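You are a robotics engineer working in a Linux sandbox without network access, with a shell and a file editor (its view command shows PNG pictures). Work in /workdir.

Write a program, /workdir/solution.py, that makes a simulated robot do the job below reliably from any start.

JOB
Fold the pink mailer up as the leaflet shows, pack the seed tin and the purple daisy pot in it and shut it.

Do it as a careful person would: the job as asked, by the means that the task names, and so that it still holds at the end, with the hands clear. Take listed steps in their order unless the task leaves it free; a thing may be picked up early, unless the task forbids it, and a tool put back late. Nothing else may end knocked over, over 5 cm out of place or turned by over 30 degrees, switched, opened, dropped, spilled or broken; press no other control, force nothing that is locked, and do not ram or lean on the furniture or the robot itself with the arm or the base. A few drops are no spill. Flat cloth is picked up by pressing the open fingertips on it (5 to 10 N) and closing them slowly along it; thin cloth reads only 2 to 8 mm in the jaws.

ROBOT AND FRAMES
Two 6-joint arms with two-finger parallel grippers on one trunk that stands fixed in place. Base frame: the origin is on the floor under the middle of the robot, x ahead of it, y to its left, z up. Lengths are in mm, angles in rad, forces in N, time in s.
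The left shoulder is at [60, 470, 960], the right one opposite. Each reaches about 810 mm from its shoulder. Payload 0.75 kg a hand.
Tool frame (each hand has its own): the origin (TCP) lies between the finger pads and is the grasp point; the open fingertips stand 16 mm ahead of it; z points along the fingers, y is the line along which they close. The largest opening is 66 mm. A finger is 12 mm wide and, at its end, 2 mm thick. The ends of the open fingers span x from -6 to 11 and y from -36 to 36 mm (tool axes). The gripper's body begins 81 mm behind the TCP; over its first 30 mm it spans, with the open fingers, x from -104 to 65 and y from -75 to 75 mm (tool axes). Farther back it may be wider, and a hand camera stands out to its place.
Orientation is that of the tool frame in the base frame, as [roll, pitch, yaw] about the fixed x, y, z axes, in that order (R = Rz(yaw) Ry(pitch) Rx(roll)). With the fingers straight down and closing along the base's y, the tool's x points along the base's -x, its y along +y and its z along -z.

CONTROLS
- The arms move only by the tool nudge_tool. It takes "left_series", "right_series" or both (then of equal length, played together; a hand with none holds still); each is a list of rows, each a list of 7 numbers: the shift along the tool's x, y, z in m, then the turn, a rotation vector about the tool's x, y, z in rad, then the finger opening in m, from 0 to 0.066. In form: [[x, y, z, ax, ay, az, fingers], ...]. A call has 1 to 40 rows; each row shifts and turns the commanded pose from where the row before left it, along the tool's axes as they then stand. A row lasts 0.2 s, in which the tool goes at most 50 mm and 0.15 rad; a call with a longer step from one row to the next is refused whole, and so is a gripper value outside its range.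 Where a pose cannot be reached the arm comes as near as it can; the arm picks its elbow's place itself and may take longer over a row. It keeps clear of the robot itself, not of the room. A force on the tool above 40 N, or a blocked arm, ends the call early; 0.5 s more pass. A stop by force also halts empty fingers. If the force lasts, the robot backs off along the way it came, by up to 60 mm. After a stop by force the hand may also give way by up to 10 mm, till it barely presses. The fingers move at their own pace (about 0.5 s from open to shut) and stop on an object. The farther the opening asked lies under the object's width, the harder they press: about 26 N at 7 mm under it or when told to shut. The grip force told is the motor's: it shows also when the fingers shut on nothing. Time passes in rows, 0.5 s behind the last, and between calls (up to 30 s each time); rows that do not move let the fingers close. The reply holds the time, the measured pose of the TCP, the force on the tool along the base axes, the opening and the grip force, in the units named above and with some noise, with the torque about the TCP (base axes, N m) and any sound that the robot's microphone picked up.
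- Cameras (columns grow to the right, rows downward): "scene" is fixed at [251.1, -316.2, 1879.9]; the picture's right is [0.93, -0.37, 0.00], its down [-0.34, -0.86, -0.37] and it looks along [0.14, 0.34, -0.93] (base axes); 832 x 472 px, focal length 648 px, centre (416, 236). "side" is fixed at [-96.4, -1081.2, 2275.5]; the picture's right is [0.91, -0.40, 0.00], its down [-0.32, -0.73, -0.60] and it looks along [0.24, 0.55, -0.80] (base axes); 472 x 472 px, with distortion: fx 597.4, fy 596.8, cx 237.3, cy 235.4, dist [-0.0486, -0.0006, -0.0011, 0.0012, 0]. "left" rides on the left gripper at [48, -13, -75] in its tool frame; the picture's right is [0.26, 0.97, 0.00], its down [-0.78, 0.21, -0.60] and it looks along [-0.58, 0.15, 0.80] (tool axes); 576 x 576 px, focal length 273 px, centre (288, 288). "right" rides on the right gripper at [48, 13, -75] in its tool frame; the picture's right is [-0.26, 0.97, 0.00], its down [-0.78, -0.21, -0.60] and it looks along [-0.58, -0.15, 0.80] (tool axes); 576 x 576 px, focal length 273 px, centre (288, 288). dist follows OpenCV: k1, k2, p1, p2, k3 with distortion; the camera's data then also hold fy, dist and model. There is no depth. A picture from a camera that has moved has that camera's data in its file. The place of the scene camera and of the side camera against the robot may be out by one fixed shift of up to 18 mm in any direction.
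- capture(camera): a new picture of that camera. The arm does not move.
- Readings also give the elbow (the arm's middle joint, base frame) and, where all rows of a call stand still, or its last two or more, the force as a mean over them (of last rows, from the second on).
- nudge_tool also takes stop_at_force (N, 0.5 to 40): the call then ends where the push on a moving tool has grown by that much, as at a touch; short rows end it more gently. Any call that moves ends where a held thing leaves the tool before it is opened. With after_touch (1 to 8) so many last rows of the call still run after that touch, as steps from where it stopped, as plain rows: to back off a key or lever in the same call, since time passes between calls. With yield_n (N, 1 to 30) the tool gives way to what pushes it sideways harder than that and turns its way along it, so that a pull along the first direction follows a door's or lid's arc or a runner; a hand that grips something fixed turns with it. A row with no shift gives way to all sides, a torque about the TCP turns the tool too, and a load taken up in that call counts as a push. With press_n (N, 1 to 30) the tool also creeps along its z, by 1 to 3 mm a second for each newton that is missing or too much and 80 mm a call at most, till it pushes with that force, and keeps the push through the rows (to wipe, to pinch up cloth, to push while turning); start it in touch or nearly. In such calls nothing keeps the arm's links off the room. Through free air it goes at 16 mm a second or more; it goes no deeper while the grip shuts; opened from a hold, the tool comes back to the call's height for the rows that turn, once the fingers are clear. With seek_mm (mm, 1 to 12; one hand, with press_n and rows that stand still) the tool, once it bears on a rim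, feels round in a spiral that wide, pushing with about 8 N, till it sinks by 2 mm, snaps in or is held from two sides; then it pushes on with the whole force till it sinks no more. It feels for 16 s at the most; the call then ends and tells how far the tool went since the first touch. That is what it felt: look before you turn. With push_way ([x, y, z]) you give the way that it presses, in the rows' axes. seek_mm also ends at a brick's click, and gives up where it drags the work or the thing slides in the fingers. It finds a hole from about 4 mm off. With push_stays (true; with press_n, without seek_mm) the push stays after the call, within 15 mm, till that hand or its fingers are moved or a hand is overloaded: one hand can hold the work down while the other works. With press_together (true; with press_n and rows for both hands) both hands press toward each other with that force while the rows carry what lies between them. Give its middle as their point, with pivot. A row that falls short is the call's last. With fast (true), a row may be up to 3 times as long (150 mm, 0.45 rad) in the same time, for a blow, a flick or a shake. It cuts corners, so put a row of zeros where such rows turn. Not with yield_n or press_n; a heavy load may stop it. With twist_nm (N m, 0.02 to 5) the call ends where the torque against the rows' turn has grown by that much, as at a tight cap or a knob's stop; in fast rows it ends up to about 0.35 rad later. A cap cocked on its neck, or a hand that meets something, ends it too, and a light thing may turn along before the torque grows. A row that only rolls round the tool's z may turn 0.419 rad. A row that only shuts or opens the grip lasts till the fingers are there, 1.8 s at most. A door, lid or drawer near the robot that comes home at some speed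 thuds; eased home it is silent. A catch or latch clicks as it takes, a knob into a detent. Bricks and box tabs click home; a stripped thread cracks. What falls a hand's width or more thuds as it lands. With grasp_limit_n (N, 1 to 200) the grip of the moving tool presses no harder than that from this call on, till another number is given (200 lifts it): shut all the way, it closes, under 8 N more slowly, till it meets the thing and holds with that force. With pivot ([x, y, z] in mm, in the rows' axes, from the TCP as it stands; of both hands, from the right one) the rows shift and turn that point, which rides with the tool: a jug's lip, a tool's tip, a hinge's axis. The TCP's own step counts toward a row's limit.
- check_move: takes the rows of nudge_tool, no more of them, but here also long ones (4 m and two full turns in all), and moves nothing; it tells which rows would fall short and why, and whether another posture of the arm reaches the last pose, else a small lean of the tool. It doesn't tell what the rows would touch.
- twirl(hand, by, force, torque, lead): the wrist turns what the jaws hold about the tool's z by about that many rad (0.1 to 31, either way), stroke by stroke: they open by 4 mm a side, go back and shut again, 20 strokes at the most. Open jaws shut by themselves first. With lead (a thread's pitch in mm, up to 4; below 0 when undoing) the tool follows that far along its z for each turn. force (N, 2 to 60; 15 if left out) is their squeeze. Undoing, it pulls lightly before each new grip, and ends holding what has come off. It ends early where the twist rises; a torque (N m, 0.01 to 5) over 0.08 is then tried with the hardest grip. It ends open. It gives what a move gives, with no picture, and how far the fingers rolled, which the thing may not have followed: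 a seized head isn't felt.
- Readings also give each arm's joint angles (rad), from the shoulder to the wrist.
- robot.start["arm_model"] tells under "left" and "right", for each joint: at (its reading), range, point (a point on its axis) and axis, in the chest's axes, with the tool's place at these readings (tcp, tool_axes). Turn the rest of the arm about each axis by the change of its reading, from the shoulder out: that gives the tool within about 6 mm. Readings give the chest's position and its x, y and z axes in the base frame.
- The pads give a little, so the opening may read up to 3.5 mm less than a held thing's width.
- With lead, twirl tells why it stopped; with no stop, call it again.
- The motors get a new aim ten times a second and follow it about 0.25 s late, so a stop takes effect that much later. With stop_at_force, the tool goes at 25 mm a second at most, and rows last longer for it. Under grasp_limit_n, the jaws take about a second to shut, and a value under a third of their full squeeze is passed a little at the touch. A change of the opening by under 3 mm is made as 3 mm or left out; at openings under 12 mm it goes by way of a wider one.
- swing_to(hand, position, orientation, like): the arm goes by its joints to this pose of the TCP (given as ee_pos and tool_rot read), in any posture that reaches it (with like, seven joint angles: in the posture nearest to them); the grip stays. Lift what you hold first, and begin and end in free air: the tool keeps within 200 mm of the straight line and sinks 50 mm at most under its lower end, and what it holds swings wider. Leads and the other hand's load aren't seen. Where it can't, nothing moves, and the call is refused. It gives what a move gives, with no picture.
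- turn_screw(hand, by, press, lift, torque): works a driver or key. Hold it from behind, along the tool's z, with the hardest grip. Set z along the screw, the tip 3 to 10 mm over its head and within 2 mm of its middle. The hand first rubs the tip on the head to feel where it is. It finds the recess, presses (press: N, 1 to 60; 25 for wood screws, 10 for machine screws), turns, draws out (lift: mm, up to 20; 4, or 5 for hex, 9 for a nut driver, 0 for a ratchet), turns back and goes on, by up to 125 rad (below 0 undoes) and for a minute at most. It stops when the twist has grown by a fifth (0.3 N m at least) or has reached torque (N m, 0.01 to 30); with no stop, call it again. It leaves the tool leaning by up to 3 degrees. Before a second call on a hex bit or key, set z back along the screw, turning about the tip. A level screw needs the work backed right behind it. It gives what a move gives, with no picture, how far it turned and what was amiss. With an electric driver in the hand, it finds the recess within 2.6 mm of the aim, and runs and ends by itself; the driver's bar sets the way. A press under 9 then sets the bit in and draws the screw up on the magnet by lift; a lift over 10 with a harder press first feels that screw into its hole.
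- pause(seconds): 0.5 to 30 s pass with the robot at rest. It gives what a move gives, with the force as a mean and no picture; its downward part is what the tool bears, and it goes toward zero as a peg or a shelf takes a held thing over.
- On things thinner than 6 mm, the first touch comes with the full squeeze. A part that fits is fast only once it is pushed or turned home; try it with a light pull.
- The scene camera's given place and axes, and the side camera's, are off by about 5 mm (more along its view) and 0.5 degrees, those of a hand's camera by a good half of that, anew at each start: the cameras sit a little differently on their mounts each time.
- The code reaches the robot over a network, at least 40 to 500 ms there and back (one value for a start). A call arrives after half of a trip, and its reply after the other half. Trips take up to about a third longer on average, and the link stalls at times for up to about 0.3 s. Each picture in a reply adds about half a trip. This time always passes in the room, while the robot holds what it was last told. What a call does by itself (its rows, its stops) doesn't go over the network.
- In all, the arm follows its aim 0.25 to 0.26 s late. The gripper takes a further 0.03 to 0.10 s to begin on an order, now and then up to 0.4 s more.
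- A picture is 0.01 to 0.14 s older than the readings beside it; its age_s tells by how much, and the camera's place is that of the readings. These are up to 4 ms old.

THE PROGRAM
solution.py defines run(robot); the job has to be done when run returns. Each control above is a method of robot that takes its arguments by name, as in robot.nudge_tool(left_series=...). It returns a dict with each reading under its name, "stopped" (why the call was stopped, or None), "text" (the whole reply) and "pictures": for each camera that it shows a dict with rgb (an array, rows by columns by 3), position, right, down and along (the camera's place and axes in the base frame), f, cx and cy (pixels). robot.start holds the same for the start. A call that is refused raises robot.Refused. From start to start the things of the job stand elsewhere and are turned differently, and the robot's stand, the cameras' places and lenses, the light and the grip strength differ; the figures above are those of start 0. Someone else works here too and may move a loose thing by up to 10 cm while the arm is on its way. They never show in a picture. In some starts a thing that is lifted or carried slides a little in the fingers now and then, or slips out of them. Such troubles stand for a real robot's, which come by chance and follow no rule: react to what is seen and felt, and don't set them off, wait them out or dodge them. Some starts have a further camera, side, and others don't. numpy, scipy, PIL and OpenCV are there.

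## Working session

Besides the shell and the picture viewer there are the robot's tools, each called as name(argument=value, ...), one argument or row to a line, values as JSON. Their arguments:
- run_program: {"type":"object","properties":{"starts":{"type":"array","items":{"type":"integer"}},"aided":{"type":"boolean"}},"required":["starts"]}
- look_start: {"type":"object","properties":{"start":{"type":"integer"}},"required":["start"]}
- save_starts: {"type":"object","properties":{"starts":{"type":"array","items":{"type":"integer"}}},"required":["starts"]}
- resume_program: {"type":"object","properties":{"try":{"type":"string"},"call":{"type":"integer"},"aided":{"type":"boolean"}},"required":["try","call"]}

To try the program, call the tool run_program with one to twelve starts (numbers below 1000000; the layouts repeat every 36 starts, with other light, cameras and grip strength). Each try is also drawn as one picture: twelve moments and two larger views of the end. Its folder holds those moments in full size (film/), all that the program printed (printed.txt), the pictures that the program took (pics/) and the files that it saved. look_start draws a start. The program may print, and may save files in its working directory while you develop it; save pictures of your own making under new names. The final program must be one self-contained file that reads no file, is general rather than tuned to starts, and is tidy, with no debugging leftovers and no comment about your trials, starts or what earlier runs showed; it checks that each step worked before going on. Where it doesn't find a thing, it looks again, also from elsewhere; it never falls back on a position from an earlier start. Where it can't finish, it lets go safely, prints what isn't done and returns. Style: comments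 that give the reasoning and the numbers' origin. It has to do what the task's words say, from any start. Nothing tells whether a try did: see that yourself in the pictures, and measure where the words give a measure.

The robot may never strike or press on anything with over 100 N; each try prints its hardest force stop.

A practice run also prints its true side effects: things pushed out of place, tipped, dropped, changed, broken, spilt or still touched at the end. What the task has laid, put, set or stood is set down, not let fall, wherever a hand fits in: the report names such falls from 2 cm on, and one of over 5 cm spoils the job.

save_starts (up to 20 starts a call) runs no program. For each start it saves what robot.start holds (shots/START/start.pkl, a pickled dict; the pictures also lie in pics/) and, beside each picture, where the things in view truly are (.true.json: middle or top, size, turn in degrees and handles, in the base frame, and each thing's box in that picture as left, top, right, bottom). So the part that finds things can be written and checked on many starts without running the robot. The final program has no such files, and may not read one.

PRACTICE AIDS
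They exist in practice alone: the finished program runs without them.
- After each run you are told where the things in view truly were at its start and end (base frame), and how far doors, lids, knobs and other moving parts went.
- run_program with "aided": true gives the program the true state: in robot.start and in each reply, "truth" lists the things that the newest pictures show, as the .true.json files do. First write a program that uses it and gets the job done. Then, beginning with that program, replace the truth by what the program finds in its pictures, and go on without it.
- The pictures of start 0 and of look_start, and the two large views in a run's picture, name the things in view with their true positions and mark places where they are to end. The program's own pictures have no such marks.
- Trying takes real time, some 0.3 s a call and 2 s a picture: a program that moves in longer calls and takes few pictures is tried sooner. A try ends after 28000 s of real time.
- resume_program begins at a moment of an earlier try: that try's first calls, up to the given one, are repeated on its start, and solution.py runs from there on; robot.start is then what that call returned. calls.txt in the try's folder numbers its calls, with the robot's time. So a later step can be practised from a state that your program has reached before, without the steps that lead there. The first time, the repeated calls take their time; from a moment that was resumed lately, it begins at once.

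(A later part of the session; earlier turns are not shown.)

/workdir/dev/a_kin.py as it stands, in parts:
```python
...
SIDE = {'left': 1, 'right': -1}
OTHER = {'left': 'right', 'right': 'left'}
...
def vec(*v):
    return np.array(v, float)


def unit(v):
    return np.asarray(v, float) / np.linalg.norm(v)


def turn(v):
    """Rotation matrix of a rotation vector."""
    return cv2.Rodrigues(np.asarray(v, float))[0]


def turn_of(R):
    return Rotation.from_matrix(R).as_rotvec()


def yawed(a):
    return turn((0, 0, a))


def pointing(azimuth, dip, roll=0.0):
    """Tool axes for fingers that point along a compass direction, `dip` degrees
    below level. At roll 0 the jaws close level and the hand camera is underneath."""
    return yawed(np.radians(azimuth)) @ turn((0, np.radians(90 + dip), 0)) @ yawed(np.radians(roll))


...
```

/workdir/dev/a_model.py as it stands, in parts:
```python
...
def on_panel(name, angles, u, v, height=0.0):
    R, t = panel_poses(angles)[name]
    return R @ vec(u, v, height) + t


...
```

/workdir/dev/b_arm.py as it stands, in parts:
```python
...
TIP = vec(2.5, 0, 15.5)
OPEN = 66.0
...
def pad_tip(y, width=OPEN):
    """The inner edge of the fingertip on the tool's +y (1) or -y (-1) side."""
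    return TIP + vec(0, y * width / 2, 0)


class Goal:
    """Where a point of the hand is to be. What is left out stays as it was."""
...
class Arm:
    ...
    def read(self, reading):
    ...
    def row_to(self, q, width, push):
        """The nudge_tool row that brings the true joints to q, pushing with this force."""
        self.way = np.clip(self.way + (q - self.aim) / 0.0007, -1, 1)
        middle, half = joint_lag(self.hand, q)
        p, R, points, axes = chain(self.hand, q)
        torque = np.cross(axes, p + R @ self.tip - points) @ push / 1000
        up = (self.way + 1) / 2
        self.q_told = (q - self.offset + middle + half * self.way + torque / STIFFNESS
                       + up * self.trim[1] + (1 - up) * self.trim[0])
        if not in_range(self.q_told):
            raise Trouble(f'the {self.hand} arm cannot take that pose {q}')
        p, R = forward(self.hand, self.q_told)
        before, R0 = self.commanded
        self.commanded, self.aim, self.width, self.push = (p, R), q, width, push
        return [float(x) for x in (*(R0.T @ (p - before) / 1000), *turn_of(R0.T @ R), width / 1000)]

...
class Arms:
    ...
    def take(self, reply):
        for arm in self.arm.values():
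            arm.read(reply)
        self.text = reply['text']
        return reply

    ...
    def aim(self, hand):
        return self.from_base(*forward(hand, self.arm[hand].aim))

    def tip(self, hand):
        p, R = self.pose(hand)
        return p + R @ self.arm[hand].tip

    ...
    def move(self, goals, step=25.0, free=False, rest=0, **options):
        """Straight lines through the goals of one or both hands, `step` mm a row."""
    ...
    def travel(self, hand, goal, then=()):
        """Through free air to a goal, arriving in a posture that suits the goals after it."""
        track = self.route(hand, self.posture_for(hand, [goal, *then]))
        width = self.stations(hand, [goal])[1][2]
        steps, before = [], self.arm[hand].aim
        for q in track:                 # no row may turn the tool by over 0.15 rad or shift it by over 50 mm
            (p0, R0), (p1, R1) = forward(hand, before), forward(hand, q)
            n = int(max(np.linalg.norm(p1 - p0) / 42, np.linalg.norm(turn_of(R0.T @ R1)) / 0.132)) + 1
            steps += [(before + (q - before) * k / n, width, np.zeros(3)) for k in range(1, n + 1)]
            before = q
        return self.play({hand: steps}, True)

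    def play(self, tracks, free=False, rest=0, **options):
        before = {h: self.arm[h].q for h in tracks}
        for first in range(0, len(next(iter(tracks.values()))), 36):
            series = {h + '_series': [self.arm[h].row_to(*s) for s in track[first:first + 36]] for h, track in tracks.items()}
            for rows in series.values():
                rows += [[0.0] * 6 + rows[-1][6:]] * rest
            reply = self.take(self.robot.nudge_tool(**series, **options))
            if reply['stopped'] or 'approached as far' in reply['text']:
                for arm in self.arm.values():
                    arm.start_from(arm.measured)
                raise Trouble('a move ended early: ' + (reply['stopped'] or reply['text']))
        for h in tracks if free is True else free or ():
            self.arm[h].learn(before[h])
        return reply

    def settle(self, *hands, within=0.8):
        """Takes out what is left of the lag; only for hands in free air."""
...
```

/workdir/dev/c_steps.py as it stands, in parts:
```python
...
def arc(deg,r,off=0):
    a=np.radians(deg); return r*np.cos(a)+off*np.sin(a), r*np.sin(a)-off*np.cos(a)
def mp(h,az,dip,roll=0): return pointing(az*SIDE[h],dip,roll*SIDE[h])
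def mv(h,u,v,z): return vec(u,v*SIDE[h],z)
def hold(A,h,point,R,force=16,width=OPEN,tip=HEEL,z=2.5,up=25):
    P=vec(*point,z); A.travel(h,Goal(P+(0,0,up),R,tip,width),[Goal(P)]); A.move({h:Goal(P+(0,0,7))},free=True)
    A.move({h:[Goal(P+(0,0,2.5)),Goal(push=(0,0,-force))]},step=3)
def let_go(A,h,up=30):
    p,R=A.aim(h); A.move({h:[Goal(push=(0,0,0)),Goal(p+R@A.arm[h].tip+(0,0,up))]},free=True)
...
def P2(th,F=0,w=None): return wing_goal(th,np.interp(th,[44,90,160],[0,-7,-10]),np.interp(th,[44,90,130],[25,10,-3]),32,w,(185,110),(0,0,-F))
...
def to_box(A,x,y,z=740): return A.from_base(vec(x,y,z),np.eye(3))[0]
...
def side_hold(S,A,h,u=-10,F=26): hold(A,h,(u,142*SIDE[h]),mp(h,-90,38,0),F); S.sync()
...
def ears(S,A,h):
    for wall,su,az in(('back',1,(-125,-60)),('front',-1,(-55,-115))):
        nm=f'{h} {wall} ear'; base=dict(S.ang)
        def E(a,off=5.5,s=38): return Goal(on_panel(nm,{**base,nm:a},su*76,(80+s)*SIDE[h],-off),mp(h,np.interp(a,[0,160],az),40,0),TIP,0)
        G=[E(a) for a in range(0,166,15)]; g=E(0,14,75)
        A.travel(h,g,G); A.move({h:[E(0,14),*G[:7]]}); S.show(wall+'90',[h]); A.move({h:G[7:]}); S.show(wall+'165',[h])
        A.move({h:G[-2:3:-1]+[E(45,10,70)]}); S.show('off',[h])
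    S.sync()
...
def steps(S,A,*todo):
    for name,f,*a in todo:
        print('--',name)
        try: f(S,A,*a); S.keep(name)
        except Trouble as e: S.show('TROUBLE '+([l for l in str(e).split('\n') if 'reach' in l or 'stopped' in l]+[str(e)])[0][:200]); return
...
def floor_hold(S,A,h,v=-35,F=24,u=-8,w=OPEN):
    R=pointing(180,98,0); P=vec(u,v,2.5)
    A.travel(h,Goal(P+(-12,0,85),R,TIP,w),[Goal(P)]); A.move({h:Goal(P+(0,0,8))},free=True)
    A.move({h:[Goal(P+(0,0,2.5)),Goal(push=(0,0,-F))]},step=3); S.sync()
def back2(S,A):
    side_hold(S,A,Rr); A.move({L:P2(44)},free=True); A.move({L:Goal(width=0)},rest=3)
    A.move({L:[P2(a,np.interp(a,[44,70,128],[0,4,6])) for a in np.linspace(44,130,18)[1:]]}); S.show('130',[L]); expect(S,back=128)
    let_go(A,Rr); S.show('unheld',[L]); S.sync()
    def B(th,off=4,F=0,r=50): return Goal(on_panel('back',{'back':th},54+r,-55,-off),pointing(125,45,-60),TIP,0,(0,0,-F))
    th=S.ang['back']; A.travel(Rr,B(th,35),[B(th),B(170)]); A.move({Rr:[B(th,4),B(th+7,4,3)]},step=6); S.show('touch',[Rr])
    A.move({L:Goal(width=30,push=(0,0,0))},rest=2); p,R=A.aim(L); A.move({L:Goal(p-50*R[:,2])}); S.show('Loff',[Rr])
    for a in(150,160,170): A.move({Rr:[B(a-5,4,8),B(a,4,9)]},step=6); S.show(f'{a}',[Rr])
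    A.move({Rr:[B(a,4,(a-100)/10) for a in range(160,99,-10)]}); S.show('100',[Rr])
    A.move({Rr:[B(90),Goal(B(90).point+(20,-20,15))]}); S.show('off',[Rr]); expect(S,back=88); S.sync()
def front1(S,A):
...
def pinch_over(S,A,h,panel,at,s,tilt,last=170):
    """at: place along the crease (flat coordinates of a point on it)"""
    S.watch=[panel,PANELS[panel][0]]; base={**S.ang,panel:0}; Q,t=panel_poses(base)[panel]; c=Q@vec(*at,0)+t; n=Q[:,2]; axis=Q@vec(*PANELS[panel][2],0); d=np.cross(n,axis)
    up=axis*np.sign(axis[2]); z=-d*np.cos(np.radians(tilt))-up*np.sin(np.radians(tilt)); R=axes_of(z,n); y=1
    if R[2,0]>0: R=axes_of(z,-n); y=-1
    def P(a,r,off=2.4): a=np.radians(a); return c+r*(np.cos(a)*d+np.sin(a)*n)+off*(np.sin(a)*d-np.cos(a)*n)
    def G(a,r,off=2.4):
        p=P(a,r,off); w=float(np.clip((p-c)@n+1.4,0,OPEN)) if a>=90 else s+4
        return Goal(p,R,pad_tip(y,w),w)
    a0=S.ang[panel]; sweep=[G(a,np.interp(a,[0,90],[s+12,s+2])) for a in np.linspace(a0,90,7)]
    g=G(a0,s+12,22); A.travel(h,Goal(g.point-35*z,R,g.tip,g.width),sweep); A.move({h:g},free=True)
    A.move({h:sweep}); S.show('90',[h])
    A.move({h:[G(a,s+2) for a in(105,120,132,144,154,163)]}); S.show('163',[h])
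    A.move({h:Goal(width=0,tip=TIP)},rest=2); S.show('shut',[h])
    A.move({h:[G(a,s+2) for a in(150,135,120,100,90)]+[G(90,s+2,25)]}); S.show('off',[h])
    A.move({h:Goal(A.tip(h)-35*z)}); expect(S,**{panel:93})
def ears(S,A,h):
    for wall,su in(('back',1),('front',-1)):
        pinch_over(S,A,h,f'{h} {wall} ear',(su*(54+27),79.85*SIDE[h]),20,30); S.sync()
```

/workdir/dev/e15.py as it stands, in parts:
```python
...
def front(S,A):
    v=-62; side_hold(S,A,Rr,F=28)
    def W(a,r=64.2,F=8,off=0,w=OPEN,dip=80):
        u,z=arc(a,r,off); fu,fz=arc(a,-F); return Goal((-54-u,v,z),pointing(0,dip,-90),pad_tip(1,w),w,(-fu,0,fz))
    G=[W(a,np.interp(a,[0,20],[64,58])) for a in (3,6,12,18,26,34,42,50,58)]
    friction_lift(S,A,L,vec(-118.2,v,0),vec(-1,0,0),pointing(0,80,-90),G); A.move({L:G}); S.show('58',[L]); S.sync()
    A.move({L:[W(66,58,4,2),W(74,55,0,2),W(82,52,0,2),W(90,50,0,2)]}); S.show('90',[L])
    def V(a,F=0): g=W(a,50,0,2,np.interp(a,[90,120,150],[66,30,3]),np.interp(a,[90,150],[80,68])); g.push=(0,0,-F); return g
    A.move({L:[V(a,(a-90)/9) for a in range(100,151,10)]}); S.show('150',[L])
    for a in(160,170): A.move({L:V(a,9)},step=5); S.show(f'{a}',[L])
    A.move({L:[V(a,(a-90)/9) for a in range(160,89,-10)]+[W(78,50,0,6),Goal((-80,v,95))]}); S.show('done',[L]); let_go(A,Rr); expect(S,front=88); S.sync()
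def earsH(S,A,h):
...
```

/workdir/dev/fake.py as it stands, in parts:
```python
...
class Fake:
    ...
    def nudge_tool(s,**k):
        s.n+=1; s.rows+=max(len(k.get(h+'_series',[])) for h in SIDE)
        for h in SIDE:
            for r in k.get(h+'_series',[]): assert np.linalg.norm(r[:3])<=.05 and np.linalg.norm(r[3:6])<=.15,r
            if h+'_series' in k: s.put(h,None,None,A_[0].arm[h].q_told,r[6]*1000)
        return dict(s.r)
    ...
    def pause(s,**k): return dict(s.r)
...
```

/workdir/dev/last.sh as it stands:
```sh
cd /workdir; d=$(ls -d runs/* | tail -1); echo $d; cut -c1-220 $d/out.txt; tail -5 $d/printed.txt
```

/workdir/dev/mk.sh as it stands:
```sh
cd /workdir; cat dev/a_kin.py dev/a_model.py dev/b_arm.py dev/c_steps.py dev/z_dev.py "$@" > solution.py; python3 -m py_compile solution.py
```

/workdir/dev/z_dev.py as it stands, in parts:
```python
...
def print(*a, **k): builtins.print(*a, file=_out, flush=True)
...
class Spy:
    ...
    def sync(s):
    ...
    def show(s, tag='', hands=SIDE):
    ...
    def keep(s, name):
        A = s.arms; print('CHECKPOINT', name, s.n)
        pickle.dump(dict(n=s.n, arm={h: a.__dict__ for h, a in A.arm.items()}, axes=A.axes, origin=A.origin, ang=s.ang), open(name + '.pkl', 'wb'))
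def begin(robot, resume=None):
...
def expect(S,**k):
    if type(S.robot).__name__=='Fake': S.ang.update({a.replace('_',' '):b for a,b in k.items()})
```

```bash
cd /workdir; python3 - <<'E'
s=open('dev/c_steps.py').read()
a=s.index("    th=S.ang['back']; A.travel(Rr,B(th,35)"); b=s.index("    A.move({Rr:[B(a,4,(a-100)/10)")
s=s[:a]+"""    th=S.ang['back']; A.travel(Rr,B(th,35),[B(th),B(170)]); A.move({Rr:B(th,4,3)},step=6); S.show('touch',[Rr])
    A.move({L:[P2(a,F) for a,F in((136,5),(143,3),(150,2))],Rr:[B(a,4,F) for a,F in((138,6),(146,8),(154,10))]},step=6); S.show('both')
    A.move({L:Goal(width=30,push=(0,0,0))},rest=2); p,R=A.aim(L); A.move({L:Goal(p-50*R[:,2])}); S.show('Loff',[Rr]); expect(S,back=152)
    hold(A,L,(-10,145),mp(L,-90,38,0),22)
    for a in(162,170): A.move({Rr:B(a,4,12)},step=6); S.show(f'{a}',[Rr])
"""+s[b:]
s=s.replace("S.show('off',[Rr]); expect(S,back=88); S.sync()","S.show('off',[Rr]); expect(S,back=88); let_go(A,L); S.sync()")
open('dev/c_steps.py','w').write(s)
E
sh dev/mk.sh dev/e15.py; python3 dev/fake.py 21; grep TROU tmp/out.txt | cut -c1-150
```

```text
dry ok 73 174.7
```

resume_program(
  try="028_start21",
  call=40,
  aided=true,
)

```text
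start 21: the program ran to its end; ended at 167 s after 26 calls; force stops 0; side effects: gift box right side is still touched; picture: runs/030_start21/film.png
truly, at the start (base frame, mm): pink mailer middle [344.0, 71.0, 741.0], turned -89.0 degrees; seed tin middle [460.0, -129.0, 749.0], turned 55.0 degrees; pink mailer inside top [348.0, 71.0, 743.0], turned -89.0 degrees; purple daisy pot middle [611.0, -109.0, 758.0], turned -142.0 degrees; pink mailer left back ear middle [427.0, 176.0, 741.0], turned to 0.0 degrees (shut 90.0, open 0.0); pink mailer left outer wall middle [342.0, 187.0, 741.0], turned to -0.0 degrees (shut 90.0, open 0.0); pink mailer left wall top middle [341.0, 223.0, 741.0], turned to 0.0 degrees (shut 90.0, open 0.0); pink mailer back wall middle [430.0, 73.0, 741.0], turned to -0.0 degrees (shut 90.0, open 0.0); pink mailer left inner wall middle [341.0, 258.0, 741.0], turned to 0.0 degrees (shut 90.0, open 0.0); pink mailer left front ear middle [257.0, 174.0, 741.0], turned to -0.0 degrees (shut 90.0, open 0.0); pink mailer left lid wing middle [514.0, 170.0, 741.0], turned to 0.0 degrees (shut 90.0, open 0.0); pink mailer front wall middle [258.0, 70.0, 741.0], turned to -0.0 degrees (shut 90.0, open 0.0); pink mailer lid middle [515.0, 74.0, 741.0], turned to -0.0 degrees (shut 90.0, open 0.0); pink mailer right back ear middle [430.0, -31.0, 741.0], turned to 0.0 degrees (shut 90.0, open 0.0); pink mailer right outer wall middle [345.0, -45.0, 741.0], turned to -0.0 degrees (shut 90.0, open 0.0); pink mailer right lid wing middle [517.0, -22.0, 741.0], turned to 0.0 degrees (shut 90.0, open 0.0)
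truly, at the end (base frame, mm): pink mailer middle [354.0, 33.0, 742.0], turned -89.0 degrees; seed tin middle [531.0, -191.0, 749.0], turned 55.0 degrees; pink mailer inside top [358.0, 33.0, 743.0], turned -89.0 degrees; purple daisy pot middle [611.0, -109.0, 758.0], turned -142.0 degrees; pink mailer right wall top middle [357.0, -119.0, 742.0], turned to 1.1 degrees (shut 90.0, open 0.0); pink mailer right inner wall middle [358.0, -154.0, 742.0], turned to 0.0 degrees (shut 90.0, open 0.0); pink mailer right outer wall middle [356.0, -83.0, 741.0], turned to -0.1 degrees (shut 90.0, open 0.0); pink mailer right front ear middle [271.0, -73.0, 742.0], turned to 1.3 degrees (shut 90.0, open 0.0); pink mailer front wall middle [267.0, 31.0, 742.0], turned to 0.3 degrees (shut 90.0, open 0.0); pink mailer right back ear middle [415.0, -69.0, 772.0], turned to -7.4 degrees (shut 90.0, open 0.0); pink mailer right lid wing middle [418.0, -62.0, 859.0], turned to 0.0 degrees (shut 90.0, open 0.0); pink mailer left front ear middle [266.0, 135.0, 742.0], turned to 0.0 degrees (shut 90.0, open 0.0); pink mailer back wall middle [410.0, 34.0, 774.0], turned to 85.5 degrees (shut 90.0, open 0.0); pink mailer lid middle [416.0, 34.0, 859.0], turned to 0.7 degrees (shut 90.0, open 0.0); pink mailer left outer wall middle [351.0, 149.0, 742.0], turned to 0.0 degrees (shut 90.0, open 0.0); pink mailer left back ear middle [411.0, 138.0, 772.0], turned to -7.4 degrees (shut 90.0, open 0.0)
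truly, parts that move: pink mailer left back ear turns from 90 (shut) to 0 (open) degrees: 0 at the start, -21.1 to 0 on the way, -7.4 at the end; pink mailer left outer wall turns from 90 (shut) to 0 (open) degrees: -0 at the start, -0 to -0 on the way, 0 at the end; pink mailer left wall top turns from 90 (shut) to 0 (open) degrees: 0 at the start, -0.3 to 0 on the way, -0.2 at the end; pink mailer back wall turns from 90 (shut) to 0 (open) degrees: -0 at the start, -0 to 146.2 on the way, 85.5 at the end; pink mailer left inner wall turns from 90 (shut) to 0 (open) degrees: 0 at the start, 0 to 0.3 on the way, 0.3 at the end; pink mailer left front ear turns from 90 (shut) to 0 (open) degrees: -0 at the start, -0 to -0 on the way, 0 at the end; pink mailer left lid wing turns from 90 (shut) to 0 (open) degrees: 0 at the start, -3.4 to 29.2 on the way, 7.8 at the end; pink mailer front wall turns from 90 (shut) to 0 (open) degrees: -0 at the start, -0 to 0.3 on the way, 0.3 at the end
```

```bash
cd /workdir; sh dev/last.sh
```

```text
runs/030_start21
-- back2
46 130 |l [-16.9 117.4 104.9] e[ 3.5  7.5 -3.7] F[-1  6 11] w2.0 box[-3  1  1] 1 0 front=1 back=124 lid=-2 LW=-3 RT=2 RFE=1
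47 unheld |l [-20.8 114.4 103.8] e[-0.4  4.5 -4.9] F[-1  2  7] w2.0 box[-5 -2  1] 1 0 back=128 lid=-4 RT=1
49 touch |r [ 27.2 -59.1  40. ] e[ 0.5 -4.1 -3.5] F[10  7 -4] box[-2 -1  1] 0 0 lid=-5
50 both |l [-49.2 112.2  78.4] e[2.7 2.3 0.9] F[-1  5  8] w2.0 |r [ 17.7 -61.8  26.4] e[ 6.9 -6.8 -0.5] F[ 4  1 10] box[-9 -5  1] 0 0 back=140 lid=2 LBE=-6 LW=-1 RBE=-6
52 Loff |r [ 16.9 -61.9  25.1] e[ 6.  -6.9 -1.8] F[ 5  2 10] box[-9 -5  1] 0 0 back=142 lid=1 LBE=-11 LW=8 RBE=-12
56 162 |r [ 16.9 -61.5  22.7] e[ 9.2 -6.5  2. ] F[ 6  2 16] box[-9 -5  1] 0 0 back=145 LBE=-18 RBE=-18
57 170 |r [ 17.6 -61.   20.5] e[12.2 -6.   6.5] F[ 5 -1 19] box[-9 -5  1] 0 0 back=146 LBE=-21 RBE=-21
58 100 |r [ 50.  -54.3  53.4] e[0.7 0.7 2. ] F[-9 -6  2] box[-9 -5  2] -1 0 back=92 LBE=-7 RBE=-7
59 off |r [ 79.4 -71.   73.9] e[1.4 4.  7.5] F[-7 -4 -2] box[-9 -5  2] -1 0 back=86
CHECKPOINT back2 60
-- front
   >> 66 left hand out of reach, approached as far as the arm can: row 2 (row 2: the arm would meet the robot's body; short by 12.0 mm and 0.0 rad)
66 TROUBLE left hand out of reach, approached as far as the arm can: row 2 (row 2: the arm would meet the robot's body; short by 12.0 mm and 0.0 rad) |l [-131.8  -57.9   14.7] e[ 0. -0.  0.] F[ 0 -1  2] |r [  -9.8 -143.7
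```

```bash
cd /workdir; python3 - <<'E'
s=open('dev/e15.py').read()
s=s[:s.index('def run')]+'''def shift(S,A,x=385,y=45):
    floor_hold(S,A,Rr,0,14); d=to_box(A,x,y); d[2]=0; p,R=A.aim(Rr)
    A.move({Rr:Goal(p+R@TIP+d,yawed(-np.arctan2(A.axes[1,0],A.axes[0,0]))@R,push=7*unit(d)+(0,0,-14))},step=6); S.show('dragged',[Rr]); let_go(A,Rr,85); S.sync(); print(A.origin)
def run(robot):
    S,A=begin(robot,'030_start21/back2')
    steps(S,A,('shift',shift),('front',front),('earsL',earsH,L),('earsR',earsH,Rr))
'''
s=s.replace("    for a in(160,170): A.move({L:V(a,9)},step=5); S.show(f'{a}',[L])\n","    A.move({L:V(156,12)},step=5); S.show('156',[L]); A.take(S.pause(seconds=10)); S.show('held',[L])\n").replace("range(160,89,-10)","range(150,89,-10)").replace("v=-62; side","S.watch=['front']; v=-62; side")
open('dev/e15.py','w').write(s)
E
sh dev/mk.sh dev/e15.py; python3 dev/fake.py 21; grep TROU tmp/out.txt | cut -c1-150
```

```text
Traceback (most recent call last):
  File "/workdir/dev/fake.py", line 29, in <module>
    f=Fake(int(sys.argv[1])); run(f); builtins.print('dry ok',f.n,f.rows*.2+f.n*.7)
                              ~~~^^^
  File "<string>", line 691, in run
  File "<string>", line 542, in steps
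  File "<string>", line 687, in shift
  File "<string>", line 551, in floor_hold
  File "<string>", line 435, in travel
  File "<string>", line 443, in play
  File "<string>", line 631, in f
  File "/workdir/dev/fake.py", line 17, in nudge_tool
    for r in k.get(h+'_series',[]): assert np.linalg.norm(r[:3])<=.05 and np.linalg.norm(r[3:6])<=.15,r
                                           ^^^^^^^^^^^^^^^^^^^^^^^^^^^^^^^^^^^^^^^^^^^^^^^^^^^^^^^^^^
AssertionError: [-0.031582830547873524, 0.022472478801005814, 0.002528763682806236, -0.12453199230767126, -0.07730785282365832, -0.04725325377320535, 0.066]
```

resume_program(
  try="030_start21",
  call=60,
  aided=true,
)

```text
start 21: the program ran to its end; ended at 218 s after 25 calls; force stops 0; side effects: none; picture: runs/031_start21/film.png
truly, at the start (base frame, mm): pink mailer middle [344.0, 71.0, 741.0], turned -89.0 degrees; seed tin middle [460.0, -129.0, 749.0], turned 55.0 degrees; pink mailer inside top [348.0, 71.0, 743.0], turned -89.0 degrees; purple daisy pot middle [611.0, -109.0, 758.0], turned -142.0 degrees; pink mailer left back ear middle [427.0, 176.0, 741.0], turned to 0.0 degrees (shut 90.0, open 0.0); pink mailer left outer wall middle [342.0, 187.0, 741.0], turned to -0.0 degrees (shut 90.0, open 0.0); pink mailer left wall top middle [341.0, 223.0, 741.0], turned to 0.0 degrees (shut 90.0, open 0.0); pink mailer back wall middle [430.0, 73.0, 741.0], turned to -0.0 degrees (shut 90.0, open 0.0); pink mailer left inner wall middle [341.0, 258.0, 741.0], turned to 0.0 degrees (shut 90.0, open 0.0); pink mailer left front ear middle [257.0, 174.0, 741.0], turned to -0.0 degrees (shut 90.0, open 0.0); pink mailer left lid wing middle [514.0, 170.0, 741.0], turned to 0.0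 degrees (shut 90.0, open 0.0); pink mailer front wall middle [258.0, 70.0, 741.0], turned to -0.0 degrees (shut 90.0, open 0.0); pink mailer lid middle [515.0, 74.0, 741.0], turned to -0.0 degrees (shut 90.0, open 0.0); pink mailer right back ear middle [430.0, -31.0, 741.0], turned to 0.0 degrees (shut 90.0, open 0.0); pink mailer right outer wall middle [345.0, -45.0, 741.0], turned to -0.0 degrees (shut 90.0, open 0.0); pink mailer right lid wing middle [517.0, -22.0, 741.0], turned to 0.0 degrees (shut 90.0, open 0.0)
truly, at the end (base frame, mm): pink mailer middle [394.0, 43.0, 742.0], turned -90.0 degrees; seed tin middle [531.0, -191.0, 749.0], turned 55.0 degrees; pink mailer inside top [398.0, 43.0, 743.0], turned -90.0 degrees; purple daisy pot middle [611.0, -109.0, 758.0], turned -142.0 degrees; pink mailer right front ear middle [310.0, -61.0, 751.0], turned to 1.1 degrees (shut 90.0, open 0.0); pink mailer right wall top middle [393.0, -109.0, 742.0], turned to 0.7 degrees (shut 90.0, open 0.0); pink mailer right outer wall middle [393.0, -73.0, 742.0], turned to -0.0 degrees (shut 90.0, open 0.0); pink mailer right inner wall middle [393.0, -145.0, 742.0], turned to 0.0 degrees (shut 90.0, open 0.0); pink mailer right back ear middle [455.0, -61.0, 772.0], turned to -7.4 degrees (shut 90.0, open 0.0); pink mailer right lid wing middle [466.0, -54.0, 858.0], turned to 0.0 degrees (shut 90.0, open 0.0); pink mailer front wall middle [309.0, 43.0, 751.0], turned to 17.5 degrees (shut 90.0, open 0.0); pink mailer lid middle [466.0, 42.0, 858.0], turned to 0.3 degrees (shut 90.0, open 0.0); pink mailer back wall middle [453.0, 42.0, 774.0], turned to 80.9 degrees (shut 90.0, open 0.0); pink mailer tuck flap middle [479.0, 42.0, 938.0], turned to 0.0 degrees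 (shut 90.0, open 0.0); pink mailer left lid wing middle [464.0, 138.0, 858.0], turned to 7.8 degrees (shut 90.0, open 0.0); pink mailer left front ear middle [311.0, 147.0, 751.0], turned to -0.0 degrees (shut 90.0, open 0.0)
truly, parts that move: pink mailer left back ear turns from 90 (shut) to 0 (open) degrees: 0 at the start, -21.1 to 0 on the way, -7.4 at the end; pink mailer left outer wall turns from 90 (shut) to 0 (open) degrees: -0 at the start, -0 to 0.1 on the way, 0.1 at the end; pink mailer left wall top turns from 90 (shut) to 0 (open) degrees: 0 at the start, -0.3 to 0 on the way, -0.2 at the end; pink mailer back wall turns from 90 (shut) to 0 (open) degrees: -0 at the start, -0 to 146.2 on the way, 80.9 at the end; pink mailer left inner wall turns from 90 (shut) to 0 (open) degrees: 0 at the start, 0 to 0.3 on the way, 0.3 at the end; pink mailer left front ear turns from 90 (shut) to 0 (open) degrees: -0 at the start, -0 to -0 on the way, -0 at the end; pink mailer left lid wing turns from 90 (shut) to 0 (open) degrees: 0 at the start, -3.4 to 29.2 on the way, 7.8 at the end; pink mailer front wall turns from 90 (shut) to 0 (open) degrees: -0 at the start, -0 to 43.7 on the way, 17.5 at the end
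```

```bash
cd /workdir; sh dev/last.sh
```

```text
runs/031_start21
-- shift
65 dragged |r [29.5  7.5  0.7] e[ 6.3 -3.7 -4.3] F[ -9 -10   8] box[37  9  1] -1 0 back=81 LBE=-7 LW=8 RT=1 RFE=1 RBE=-7
[392.1  42.7 740. ]
CHECKPOINT shift 66
-- front
76 table |l [-123.5  -62.    -2.7] e[ 0.7 -0.  -2.7] F[-3  3 12] box[0 0 2] 0 0
77 edge |l [-116.8  -61.9   -2.3] e[1.4 0.1 0.4] F[-17  11  13] box[0 0 2] 0 0
78 58 |l [-98.1 -62.5  42.9] e[-13.3  -0.5  -6.3] F[-14  12   6] box[ 2 -1  3] 0 1 front=44 RO=1
79 90 |l [-54.5 -61.8  48.6] e[ 1.5  0.2 -1.4] F[-6 10  1] box[0 0 2] 0 0 front=18 RO=0
80 150 |l [-18.1 -58.2  16.2] e[ -6.4   3.8 -10.5] F[ 1 -2  3] w4.0 box[0 0 2] 0 0
81 156 |l [-16.6 -54.7   6.3] e[ -7.5   7.3 -15.9] F[-3  7  4] w4.0 box[0 0 2] 0 0
82 held |l [-16.1 -55.    5.6] e[ -6.9   7.  -16.6] F[-2  3  2] w4.0 box[0 0 2] 0 0
83 done |l [-80.2 -64.9 102.1] e[-0.2 -2.9  7.1] F[ 3 -6 -3] box[0 0 2] 0 0
CHECKPOINT front 84
-- earsL
85 TROUBLE a move ended early: stopped in row 14 (right hand): the arm was blocked (hand on the other arm); the commanded pose is now the measured one |l [-88.4 -64.8 108.6] e[-0.  0.  0.] F[ 0  2 -1] |r [ -52.4 -130.5  
```

```bash
cd /workdir; python3 - <<'E'
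s=open('dev/b_arm.py').read()
a=s.index("        steps, before = [], self.arm[hand].aim"); b=s.index("    def play(")
s=s[:a]+"        return self.play({hand: [(q, width, np.zeros(3)) for q in track]}, True)\n\n"+s[b:]
a=s.index("        for first in range(0, len(next(iter(tracks"); b=s.index("            if reply['stopped']")
s=s[:a]+"""        series = {h: [] for h in tracks}
        for stations in zip(*tracks.values()):
            rows = {h: self.arm[h].row_to(*s) for h, s in zip(tracks, stations)}
            # No row may shift the tool by over 50 mm or turn it by over 0.15 rad.
            n = int(max(max(np.linalg.norm(r[:3]) / 0.048, np.linalg.norm(r[3:6]) / 0.145) for r in rows.values())) + 1
            for h, r in rows.items():
                series[h] += [[*(r[:3] @ turn(r[3:6] * k / n) / n), *(r[3:6] / n), r[6]] for k in range(n)]
        for rows in series.values():
            rows += [[0.0] * 6 + rows[-1][6:]] * rest
        for first in range(0, len(rows), 40):
            reply = self.take(self.robot.nudge_tool(
                **{h + '_series': np.array(rows[first:first + 40]).tolist() for h, rows in series.items()}, **options))
"""+s[b:]
s=s.replace("return [float(x) for x in (*(R0.T @ (p - before) / 1000), *turn_of(R0.T @ R), width / 1000)]","return vec(*(R0.T @ (p - before) / 1000), *turn_of(R0.T @ R), width / 1000)")
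open('dev/b_arm.py','w').write(s)
E
cat > dev/e16.py <<'E'
def standby(S,A,h):
    if A.arm[h].push.any(): let_go(A,h,85)
    A.travel(h,Goal(mv(h,-30,215,150),mp(h,-90,60,0),TIP,OPEN))
def front2(S,A):
    S.watch=['front']; v=-62; side_hold(S,A,Rr,F=26); a0=S.ang['front']; d=min(15,64.2*np.sin(np.radians(a0))-2)
    def W(a,F=0,off=0):
        w=np.interp(a,[90,120,150],[66,30,3]); R=pointing(0,np.interp(a,[90,150],[80,68]),-90)
        u,z=arc(a,64.2 if a<80 else 64.2-d,1.4+off); p=vec(-54-u,v,z+1.4)+(d*R[:,2] if a<80 else 0)
        fu,fz=arc(a,-F); return Goal(p,R,pad_tip(1,w),w,(-fu,0,fz) if a<90 else (0,0,-F))
    g=W(a0); A.travel(L,Goal(g.point+(-10,0,50),g.axes,g.tip,g.width),[g,W(150)]); A.move({L:Goal(g.point+(-10,0,0))},free=True); A.settle(L)
    A.move({L:[W(a0,2)]+[W(a,4) for a in np.linspace(a0+4,60,6)]},step=5); S.show('60',[L])
    A.move({L:[W(70,3),W(79,2),W(90)]}); S.show('90',[L])
    A.move({L:[W(a,(a-90)/9) for a in range(100,141,10)]}); S.show('140',[L])
    A.move({L:W(156,12)},step=5); S.show('156',[L])
    A.move({L:[W(a,(a-90)/9) for a in range(140,89,-10)]+[W(79,0,6),Goal((-80,v,95))]}); S.show('done',[L]); expect(S,front=88); standby(S,A,L); let_go(A,Rr); S.show('end',[L]); S.sync()
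def earsH(S,A,h):
    standby(S,A,h); floor_hold(S,A,OTHER[h],-35*SIDE[h]); ears(S,A,h); standby(S,A,h)
def run(robot):
    S,A=begin(robot,'031_start21/front')
    steps(S,A,('front2',front2),('earsL',earsH,L),('earsR',earsH,Rr))
E
sh dev/mk.sh dev/e16.py; python3 dev/fake.py 21; grep TROU tmp/out.txt | cut -c1-150
```

```text
dry ok 16 39.0
100 TROUBLE the left arm cannot reach [473.4 199.9 707.4] |l [-30. 215. 150.] e[0. 0. 0.] F[0 0 0] |r [ -8. -35.   5.] e[ 0.  0. -0.] F[0 1 0] LBE? ba
```

resume_program(
  try="031_start21",
  call=84,
  aided=true,
)

```text
start 21: the program ran to its end; ended at 353 s after 54 calls; force stops 0; side effects: gift box is still touched; picture: runs/032_start21/film.png
truly, at the start (base frame, mm): pink mailer middle [344.0, 71.0, 741.0], turned -89.0 degrees; seed tin middle [460.0, -129.0, 749.0], turned 55.0 degrees; pink mailer inside top [348.0, 71.0, 743.0], turned -89.0 degrees; purple daisy pot middle [611.0, -109.0, 758.0], turned -142.0 degrees; pink mailer left back ear middle [427.0, 176.0, 741.0], turned to 0.0 degrees (shut 90.0, open 0.0); pink mailer left outer wall middle [342.0, 187.0, 741.0], turned to -0.0 degrees (shut 90.0, open 0.0); pink mailer left wall top middle [341.0, 223.0, 741.0], turned to 0.0 degrees (shut 90.0, open 0.0); pink mailer back wall middle [430.0, 73.0, 741.0], turned to -0.0 degrees (shut 90.0, open 0.0); pink mailer left inner wall middle [341.0, 258.0, 741.0], turned to 0.0 degrees (shut 90.0, open 0.0); pink mailer left front ear middle [257.0, 174.0, 741.0], turned to -0.0 degrees (shut 90.0, open 0.0); pink mailer left lid wing middle [514.0, 170.0, 741.0], turned to 0.0 degrees (shut 90.0, open 0.0); pink mailer front wall middle [258.0, 70.0, 741.0], turned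 to -0.0 degrees (shut 90.0, open 0.0); pink mailer lid middle [515.0, 74.0, 741.0], turned to -0.0 degrees (shut 90.0, open 0.0); pink mailer right back ear middle [430.0, -31.0, 741.0], turned to 0.0 degrees (shut 90.0, open 0.0); pink mailer right outer wall middle [345.0, -45.0, 741.0], turned to -0.0 degrees (shut 90.0, open 0.0); pink mailer right lid wing middle [517.0, -22.0, 741.0], turned to 0.0 degrees (shut 90.0, open 0.0)
truly, at the end (base frame, mm): pink mailer middle [397.0, 46.0, 741.0], turned -89.0 degrees; seed tin middle [531.0, -191.0, 749.0], turned 55.0 degrees; pink mailer inside top [401.0, 46.0, 743.0], turned -89.0 degrees; purple daisy pot middle [611.0, -109.0, 758.0], turned -142.0 degrees; pink mailer front wall middle [334.0, 45.0, 772.0], turned to 74.6 degrees (shut 90.0, open 0.0); pink mailer back wall middle [454.0, 47.0, 774.0], turned to 83.9 degrees (shut 90.0, open 0.0); pink mailer left front ear middle [336.0, 149.0, 772.0], turned to 8.1 degrees (shut 90.0, open 0.0); pink mailer left outer wall middle [395.0, 162.0, 742.0], turned to 0.0 degrees (shut 90.0, open 0.0); pink mailer left back ear middle [449.0, 151.0, 773.0], turned to 9.0 degrees (shut 90.0, open 0.0); pink mailer left wall top middle [394.0, 198.0, 742.0], turned to 0.1 degrees (shut 90.0, open 0.0); pink mailer lid middle [464.0, 47.0, 858.0], turned to -1.0 degrees (shut 90.0, open 0.0); pink mailer left lid wing middle [459.0, 143.0, 859.0], turned to 9.4 degrees (shut 90.0, open 0.0); pink mailer right front ear middle [344.0, -57.0, 774.0], turned to 20.6 degrees (shut 90.0, open 0.0); pink mailer right outer wall middle [399.0, -70.0, 741.0], turned to -0.0 degrees (shut 90.0, open 0.0); pink mailer left inner wall middle [394.0, 233.0, 742.0], turned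 to 0.3 degrees (shut 90.0, open 0.0); pink mailer right back ear middle [453.0, -56.0, 773.0], turned to 8.1 degrees (shut 90.0, open 0.0)
truly, parts that move: pink mailer left back ear turns from 90 (shut) to 0 (open) degrees: 0 at the start, -7.4 to 25 on the way, 9 at the end; pink mailer left outer wall turns from 90 (shut) to 0 (open) degrees: -0 at the start, -0.1 to 0.2 on the way, 0 at the end; pink mailer left wall top turns from 90 (shut) to 0 (open) degrees: 0 at the start, -0.2 to 0.1 on the way, 0.1 at the end; pink mailer back wall turns from 90 (shut) to 0 (open) degrees: -0 at the start, -0 to 97.3 on the way, 83.9 at the end; pink mailer left inner wall turns from 90 (shut) to 0 (open) degrees: 0 at the start, 0 to 0.3 on the way, 0.3 at the end; pink mailer left front ear turns from 90 (shut) to 0 (open) degrees: -0 at the start, -4.5 to 29 on the way, 8.1 at the end; pink mailer left lid wing turns from 90 (shut) to 0 (open) degrees: 0 at the start, 0 to 9.4 on the way, 9.4 at the end; pink mailer front wall turns from 90 (shut) to 0 (open) degrees: -0 at the start, -0 to 140.1 on the way, 74.6 at the end
```

```bash
cd /workdir; sh dev/last.sh
```

```text
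runs/032_start21
-- front2
93 60 |l [-90.  -59.9  33.4] e[-5.3  2.1 -8.2] F[-8 10  1] box[0 0 2] 0 0 front=51 back=81 LBE=-7 LW=8 RT=2 RFE=1 RBE=-7
94 90 |l [-66.6 -64.4  45.8] e[-11.2  -2.4  -4.8] F[-9 11  0] box[ 0 -1  5] 0 2 front=76 RO=2 RT=1 RFE=0
95 140 |l [-19.3 -64.2  36.9] e[-2.1 -2.2  2.8] F[ 2 -3 11] w14.2 box[1 0 2] 0 0 front=132 RO=0
96 156 |l [ -9.5 -64.2  33.5] e[ 0.1 -2.2 10.8] F[ 1  0 23] w14.4 box[1 0 1] 0 0 front=140 LFE=-4 RFE=-6
97 done |l [-77.3 -64.9  96.4] e[ 2.7 -2.9  1.4] F[ 0 -1 -4] box[1 0 2] 0 0 front=74 LFE=-1 RFE=-1
99 end |l [-30.6 215.7 148.9] e[-0.6  0.7 -1.1] F[ 5 -3 -2] box[1 1 2] -1 0
CHECKPOINT front2 99
-- earsL
106 90 |l [50.6 93.1 34. ] e[14.  10.8  2.4] F[-2  5  5] w24.1 box[0 0 1] -0 0 back=96 LBE=25
107 163 |l [59.3 70.8 30.1] e[ 9.7 11.3  0.7] F[-5  6  4] w9.7 box[-1  0  1] -0 0 lid=-2 LBE=21
108 shut |l [60.3 64.7 29.7] e[5.7 5.2 1.1] F[-3  3  4] box[-1  0  1] -0 0 lid=-1 LBE=20 LW=9
109 off |l [ 39.8 105.9  32.5] e[3.3 1.1 1. ] F[ 7 -2 -6] w24.3 box[-7  3  1] 4 0 LBE=12
113 90 |l [-42.3  87.4  31.7] e[-2.2  5.1 -1.6] F[-6  9  5] w23.9 box[ 4 -2  2] -3 0 front=95 back=84 LFE=29 LBE=9
114 163 |l [-52.1  60.   29.9] e[0.8 0.5 0.1] F[-3  5  3] w10.1 box[ 6 -4  1] -4 0 front=90 LFE=17
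115 shut |l [-56.7  60.   27.3] e[ 1.   0.5 -1.1] F[-2  2  3] box[ 6 -4  1] -4 0 front=85 LFE=13
116 off |l [-39.7 103.2  33.9] e[ 0.4 -1.7  0.6] F[ 2 -2 -6] w24.5 box[ 6 -4  1] -4 0 front=87 LFE=16
CHECKPOINT earsL 118
-- earsR
126 90 |r [ 47.8 -95.8  30.4] e[ 12.8 -13.6  -0.2] F[-4 -6  4] w23.9 box[0 0 1] -0 0 front=74 back=96 LFE=12 RBE=22
127 163 |r [ 58.2 -70.1  28.7] e[ 10.  -10.6  -0.5] F[-5 -8  4] w9.5 box[0 0 1] -0 0 lid=0 RBE=21
128 shut |r [ 62.1 -69.4  27.3] e[ 8.9 -9.9 -1.3] F[-6 -8  2] box[0 0 1] -0 0 back=95 RBE=16
129 off |r [  38.6 -106.6   32.4] e[ 3.6 -1.8  1.8] F[ 8  5 -6] w23.4 box[-3 -2  1] -2 0 back=97 lid=-1 RBE=17 RW=1
133 90 |r [-41.8 -88.1  28.5] e[-1.7 -5.8 -4.8] F[ -7 -12   5] w23.0 box[2 2 2] 2 0 front=94 back=85 LFE=10 RFE=45 RBE=8
134 163 |r [-52.9 -60.5  29.4] e[-0.1 -1.  -0.3] F[-5 -7  5] w10.1 box[6 5 1] 3 0 front=88 back=84 LFE=8 RFE=20
135 shut |r [-58.1 -59.4  28.2] e[-0.4  0.2 -0.2] F[-2 -4  3] box[6 5 1] 3 0 front=83
136 off |r [ -40.  -104.2   35.1] e[0.1 0.6 1.8] F[ 3  3 -6] w22.0 box[6 5 1] 3 0 front=81 RFE=21
CHECKPOINT earsR 138
```

```bash
cd /workdir; python3 - <<'E'
s=open('dev/e16.py').read()
s=s[:s.index('def earsH')]+'''def sweep(S,A,h,wall):
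    su=1 if wall=='back' else -1; nm=f'{h} {wall} ear'; base=dict(S.ang); S.watch=[nm,wall]
    def E(a,off=4,s=42):
        return Goal(on_panel(nm,{**base,nm:a},su*(54+12),(80+s)*SIDE[h],-off),mp(h,-90-su*np.interp(a,[0,110],[42,-5]),40,0),TIP,0)
    g=E(base[nm],22); A.travel(h,Goal(g.point-40*g.axes[:,2],g.axes,TIP,0),[E(a) for a in(0,50,110)]); A.move({h:g},free=True); A.settle(h)
    for a in(10,25,45,70,95,120): A.move({h:E(a)},step=6); S.show(f'{a}',[h])
    A.move({h:[E(a) for a in(100,80,60,45)]+[E(45,14)]}); S.show('off',[h]); p,R=A.aim(h); A.move({h:Goal(A.tip(h)-40*R[:,2])}); expect(S,**{nm:60}); S.sync()
def earsH(S,A,h):
    standby(S,A,h); floor_hold(S,A,OTHER[h],-25*SIDE[h]); sweep(S,A,h,'back'); S.keep('sw'+h); pinch_over(S,A,h,f'{h} back ear',(54+30,79.85*SIDE[h]),22,26)
    sweep(S,A,h,'front'); pinch_over(S,A,h,f'{h} front ear',(-54-30,79.85*SIDE[h]),22,26); standby(S,A,h)
def run(robot):
    S,A=begin(robot,'032_start21/front2')
    steps(S,A,('earsL',earsH,L))
'''
open('dev/e16.py','w').write(s)
s=open('dev/c_steps.py').read()
s=s.replace("w=float(np.clip((p-c)@n+1.4,0,OPEN)) if a>=90 else s+4","w=float(np.clip((p-c)@n+1.4+np.interp(a,[110,135],[6,0]),0,OPEN)) if a>=90 else s+10")
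s=s.replace("sweep=[G(a,np.interp(a,[0,90],[s+12,s+2])) for a in np.linspace(a0,90,7)]","sweep=[G(a,s+2) for a in np.linspace(a0,90,4)]").replace("g=G(a0,s+12,22)","g=G(a0,s+2,14)")
s=s.replace("    A.move({h:[G(a,s+2) for a in(105,120,132,144,154,163)]}); S.show('163',[h])","    A.move({h:[G(a,s+2) for a in(105,120)]}); S.show('120',[h]); A.move({h:[G(a,s+2) for a in(132,144,154)]}); S.show('154',[h])")
open('dev/c_steps.py','w').write(s)
E
sh dev/mk.sh dev/e16.py; python3 dev/fake.py 21; grep TROU tmp/out.txt | cut -c1-150
```

```text
dry ok 14 26.200000000000003
113 TROUBLE the left arm cannot reach [478.9 193.8 739.2] |l [ 77.9 147.8  47. ] e[-0. -0. -0.] F[0 0 0] |r [ -8. -25.   5.] e[ 0. -0. -0.] F[0 1 0] L
```

resume_program(
  try="032_start21",
  call=99,
  aided=true,
)

```text
start 21: the program ran to its end; ended at 348 s after 47 calls; force stops 0; side effects: gift box is still touched; picture: runs/033_start21/film.png
truly, at the start (base frame, mm): pink mailer middle [344.0, 71.0, 741.0], turned -89.0 degrees; seed tin middle [460.0, -129.0, 749.0], turned 55.0 degrees; pink mailer inside top [348.0, 71.0, 743.0], turned -89.0 degrees; purple daisy pot middle [611.0, -109.0, 758.0], turned -142.0 degrees; pink mailer left back ear middle [427.0, 176.0, 741.0], turned to 0.0 degrees (shut 90.0, open 0.0); pink mailer left outer wall middle [342.0, 187.0, 741.0], turned to -0.0 degrees (shut 90.0, open 0.0); pink mailer left wall top middle [341.0, 223.0, 741.0], turned to 0.0 degrees (shut 90.0, open 0.0); pink mailer back wall middle [430.0, 73.0, 741.0], turned to -0.0 degrees (shut 90.0, open 0.0); pink mailer left inner wall middle [341.0, 258.0, 741.0], turned to 0.0 degrees (shut 90.0, open 0.0); pink mailer left front ear middle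 [257.0, 174.0, 741.0], turned to -0.0 degrees (shut 90.0, open 0.0); pink mailer left lid wing middle [514.0, 170.0, 741.0], turned to 0.0 degrees (shut 90.0, open 0.0); pink mailer front wall middle [258.0, 70.0, 741.0], turned to -0.0 degrees (shut 90.0, open 0.0); pink mailer lid middle [515.0, 74.0, 741.0], turned to -0.0 degrees (shut 90.0, open 0.0); pink mailer right back ear middle [430.0, -31.0, 741.0], turned to 0.0 degrees (shut 90.0, open 0.0); pink mailer right outer wall middle [345.0, -45.0, 741.0], turned to -0.0 degrees (shut 90.0, open 0.0); pink mailer right lid wing middle [517.0, -22.0, 741.0], turned to 0.0 degrees (shut 90.0, open 0.0)
truly, at the end (base frame, mm): pink mailer middle [395.0, 44.0, 741.0], turned -91.0 degrees; seed tin middle [531.0, -191.0, 749.0], turned 55.0 degrees; pink mailer inside top [399.0, 43.0, 743.0], turned -91.0 degrees; purple daisy pot middle [611.0, -109.0, 758.0], turned -142.0 degrees; pink mailer front wall middle [329.0, 45.0, 772.0], turned to 69.0 degrees (shut 90.0, open 0.0); pink mailer back wall middle [456.0, 42.0, 773.0], turned to 78.3 degrees (shut 90.0, open 0.0); pink mailer right outer wall middle [393.0, -72.0, 742.0], turned to 0.0 degrees (shut 90.0, open 0.0); pink mailer right front ear middle [327.0, -59.0, 770.0], turned to -1.1 degrees (shut 90.0, open 0.0); pink mailer left front ear middle [353.0, 120.0, 779.0], turned to 101.1 degrees (shut 90.0, open 0.0); pink mailer right back ear middle [456.0, -61.0, 771.0], turned to -7.4 degrees (shut 90.0, open 0.0); pink mailer left back ear middle [434.0, 118.0, 777.0], turned to 101.1 degrees (shut 90.0, open 0.0); pink mailer right wall top middle [392.0, -108.0, 742.0], turned to 0.8 degrees (shut 90.0, open 0.0); pink mailer lid middle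 [473.0, 42.0, 857.0], turned to 0.2 degrees (shut 90.0, open 0.0); pink mailer left outer wall middle [397.0, 160.0, 742.0], turned to 0.0 degrees (shut 90.0, open 0.0); pink mailer right lid wing middle [471.0, -54.0, 857.0], turned to 0.0 degrees (shut 90.0, open 0.0); pink mailer right inner wall middle [392.0, -144.0, 742.0], turned to -0.0 degrees (shut 90.0, open 0.0)
truly, parts that move: pink mailer left back ear turns from 90 (shut) to 0 (open) degrees: 0 at the start, -7.4 to 172 on the way, 101.1 at the end; pink mailer left outer wall turns from 90 (shut) to 0 (open) degrees: -0 at the start, -0 to 0.2 on the way, 0 at the end; pink mailer left wall top turns from 90 (shut) to 0 (open) degrees: 0 at the start, -0.2 to 0 on the way, -0.2 at the end; pink mailer back wall turns from 90 (shut) to 0 (open) degrees: -0 at the start, -0 to 82.6 on the way, 78.3 at the end; pink mailer left inner wall turns from 90 (shut) to 0 (open) degrees: 0 at the start, 0 to 0.3 on the way, 0.3 at the end; pink mailer left front ear turns from 90 (shut) to 0 (open) degrees: -0 at the start, -4.5 to 172 on the way, 101.1 at the end; pink mailer left lid wing turns from 90 (shut) to 0 (open) degrees: 0 at the start, 0 to 7.9 on the way, 7.9 at the end; pink mailer front wall turns from 90 (shut) to 0 (open) degrees: -0 at the start, -0 to 140.1 on the way, 69 at the end
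```

```bash
cd /workdir; sh dev/last.sh
```

```text
runs/033_start21
-- earsL
109 10 |l [ 53.  125.4  14.1] e[0.4 3.4 0.3] F[10 -3 -5] box[0 0 1] -0 0 front=74 back=81 LFE=-1 LBE=12 LW=8 RT=1 RFE=-1 RBE=-7
110 25 |l [ 42.8 123.5  15.8] e[0.9 3.7 0.3] F[ 9 -3 -4] box[0 0 1] -0 0 back=82 LBE=25
111 45 |l [ 30.9 118.4  16.6] e[ 1.7  5.9 -0.9] F[ 9 -1 -5] box[0 0 1] -0 0 back=83 LBE=41
112 70 |l [ 19.5 104.3  18. ] e[ 1.4  6.3 -1.3] F[ 7  0 -5] box[0 0 1] -0 0 LBE=65
113 95 |l [13.9 84.6 17.9] e[-0.2  4.4 -2.1] F[ 6 -2 -5] box[0 0 1] -0 0 LBE=92
114 120 |l [15.7 66.3 16.9] e[-2.2  4.1 -2.4] F[ 3 -2 -6] box[0 0 1] -0 0 back=81 LBE=116
115 off |l [ 34.8 121.1  15. ] e[-1.5  1.5 -1.4] F[-6  2  3] box[0 0 1] -0 0 LBE=58
CHECKPOINT swleft 116
119 90 |l [38.3 85.4 36.1] e[3.2 3.1 1.3] F[ 1  1 -4] w32.0 box[0 0 1] 0 0 LBE=89
120 120 |l [39.4 73.1 34.2] e[ 2.3  3.2 -0.3] F[-5  4  4] w27.2 box[0 0 1] 0 0 back=74 LBE=116
121 154 |l [49.9 65.6 33.2] e[3.6 6.3 0.1] F[-6  4  3] w14.0 box[0 0 1] 0 0 back=77 lid=-1 LBE=150
122 shut |l [58.4 65.4 32.2] e[5.2 6.1 0.3] F[-3  4  3] w5.0 box[0 0 1] 0 0 back=81 lid=0 LBE=172
123 off |l [ 37.3 107.2  36. ] e[2.2 2.3 1.1] F[ 5 -2 -5] w31.1 box[0 0 1] 0 0 back=78 LBE=101
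130 10 |l [-54.  120.2  15.5] e[-0.1 -1.8  1.7] F[-3  1 -6] box[0 0 1] 0 0 front=76 LFE=13
131 25 |l [-44.1 118.6  19.4] e[-0.6 -1.1  2.7] F[-3  3  0] box[0 0 1] 0 0 front=77 LFE=27
132 45 |l [-30.9 111.2  20.2] e[ 0.3 -1.3  0. ] F[-4  3  3] box[0 0 1] 0 0 LFE=49
133 70 |l [-18.5  98.7  22. ] e[ 1.9  0.7 -1.2] F[-4  3  3] box[0 0 1] 0 0 LFE=72
134 95 |l [-13.3  82.7  23.6] e[ 3.1  2.6 -0.7] F[-4  3  3] box[0 0 1] 0 0 front=74 LFE=94
135 120 |l [-14.2  65.   22.1] e[ 5.9  2.8 -1.2] F[-4  3  3] box[0 0 1] 0 0 front=72 LFE=116
136 off |l [-37.4 120.1  17.7] e[ 0.6  0.6 -0.6] F[ 3 -1 -6] box[0 0 1] 0 0 LFE=58
140 90 |l [-37.1  84.2  37.3] e[ 3.6  2.  -0.2] F[-3  4  3] w32.0 box[0 0 1] 0 0 LFE=91
141 120 |l [-38.6  71.8  37.2] e[4.  1.8 0.4] F[-3  4  4] w27.2 box[0 0 1] 0 0 front=71 LFE=117
142 154 |l [-47.5  62.2  33.4] e[ 3.9  2.9 -0.5] F[-4  6  3] w12.6 box[0 0 1] 0 0 front=80 LFE=160
143 shut |l [-55.7  61.   30.4] e[ 2.4  1.6 -1.2] F[-4  7  5] w6.5 box[0 0 1] 0 0 LFE=172
144 off |l [-40.8 105.9  38.5] e[-0.1  1.   1. ] F[ 2 -1 -7] w31.7 box[0 0 1] 0 0 front=69 LFE=101
CHECKPOINT earsL 146
```

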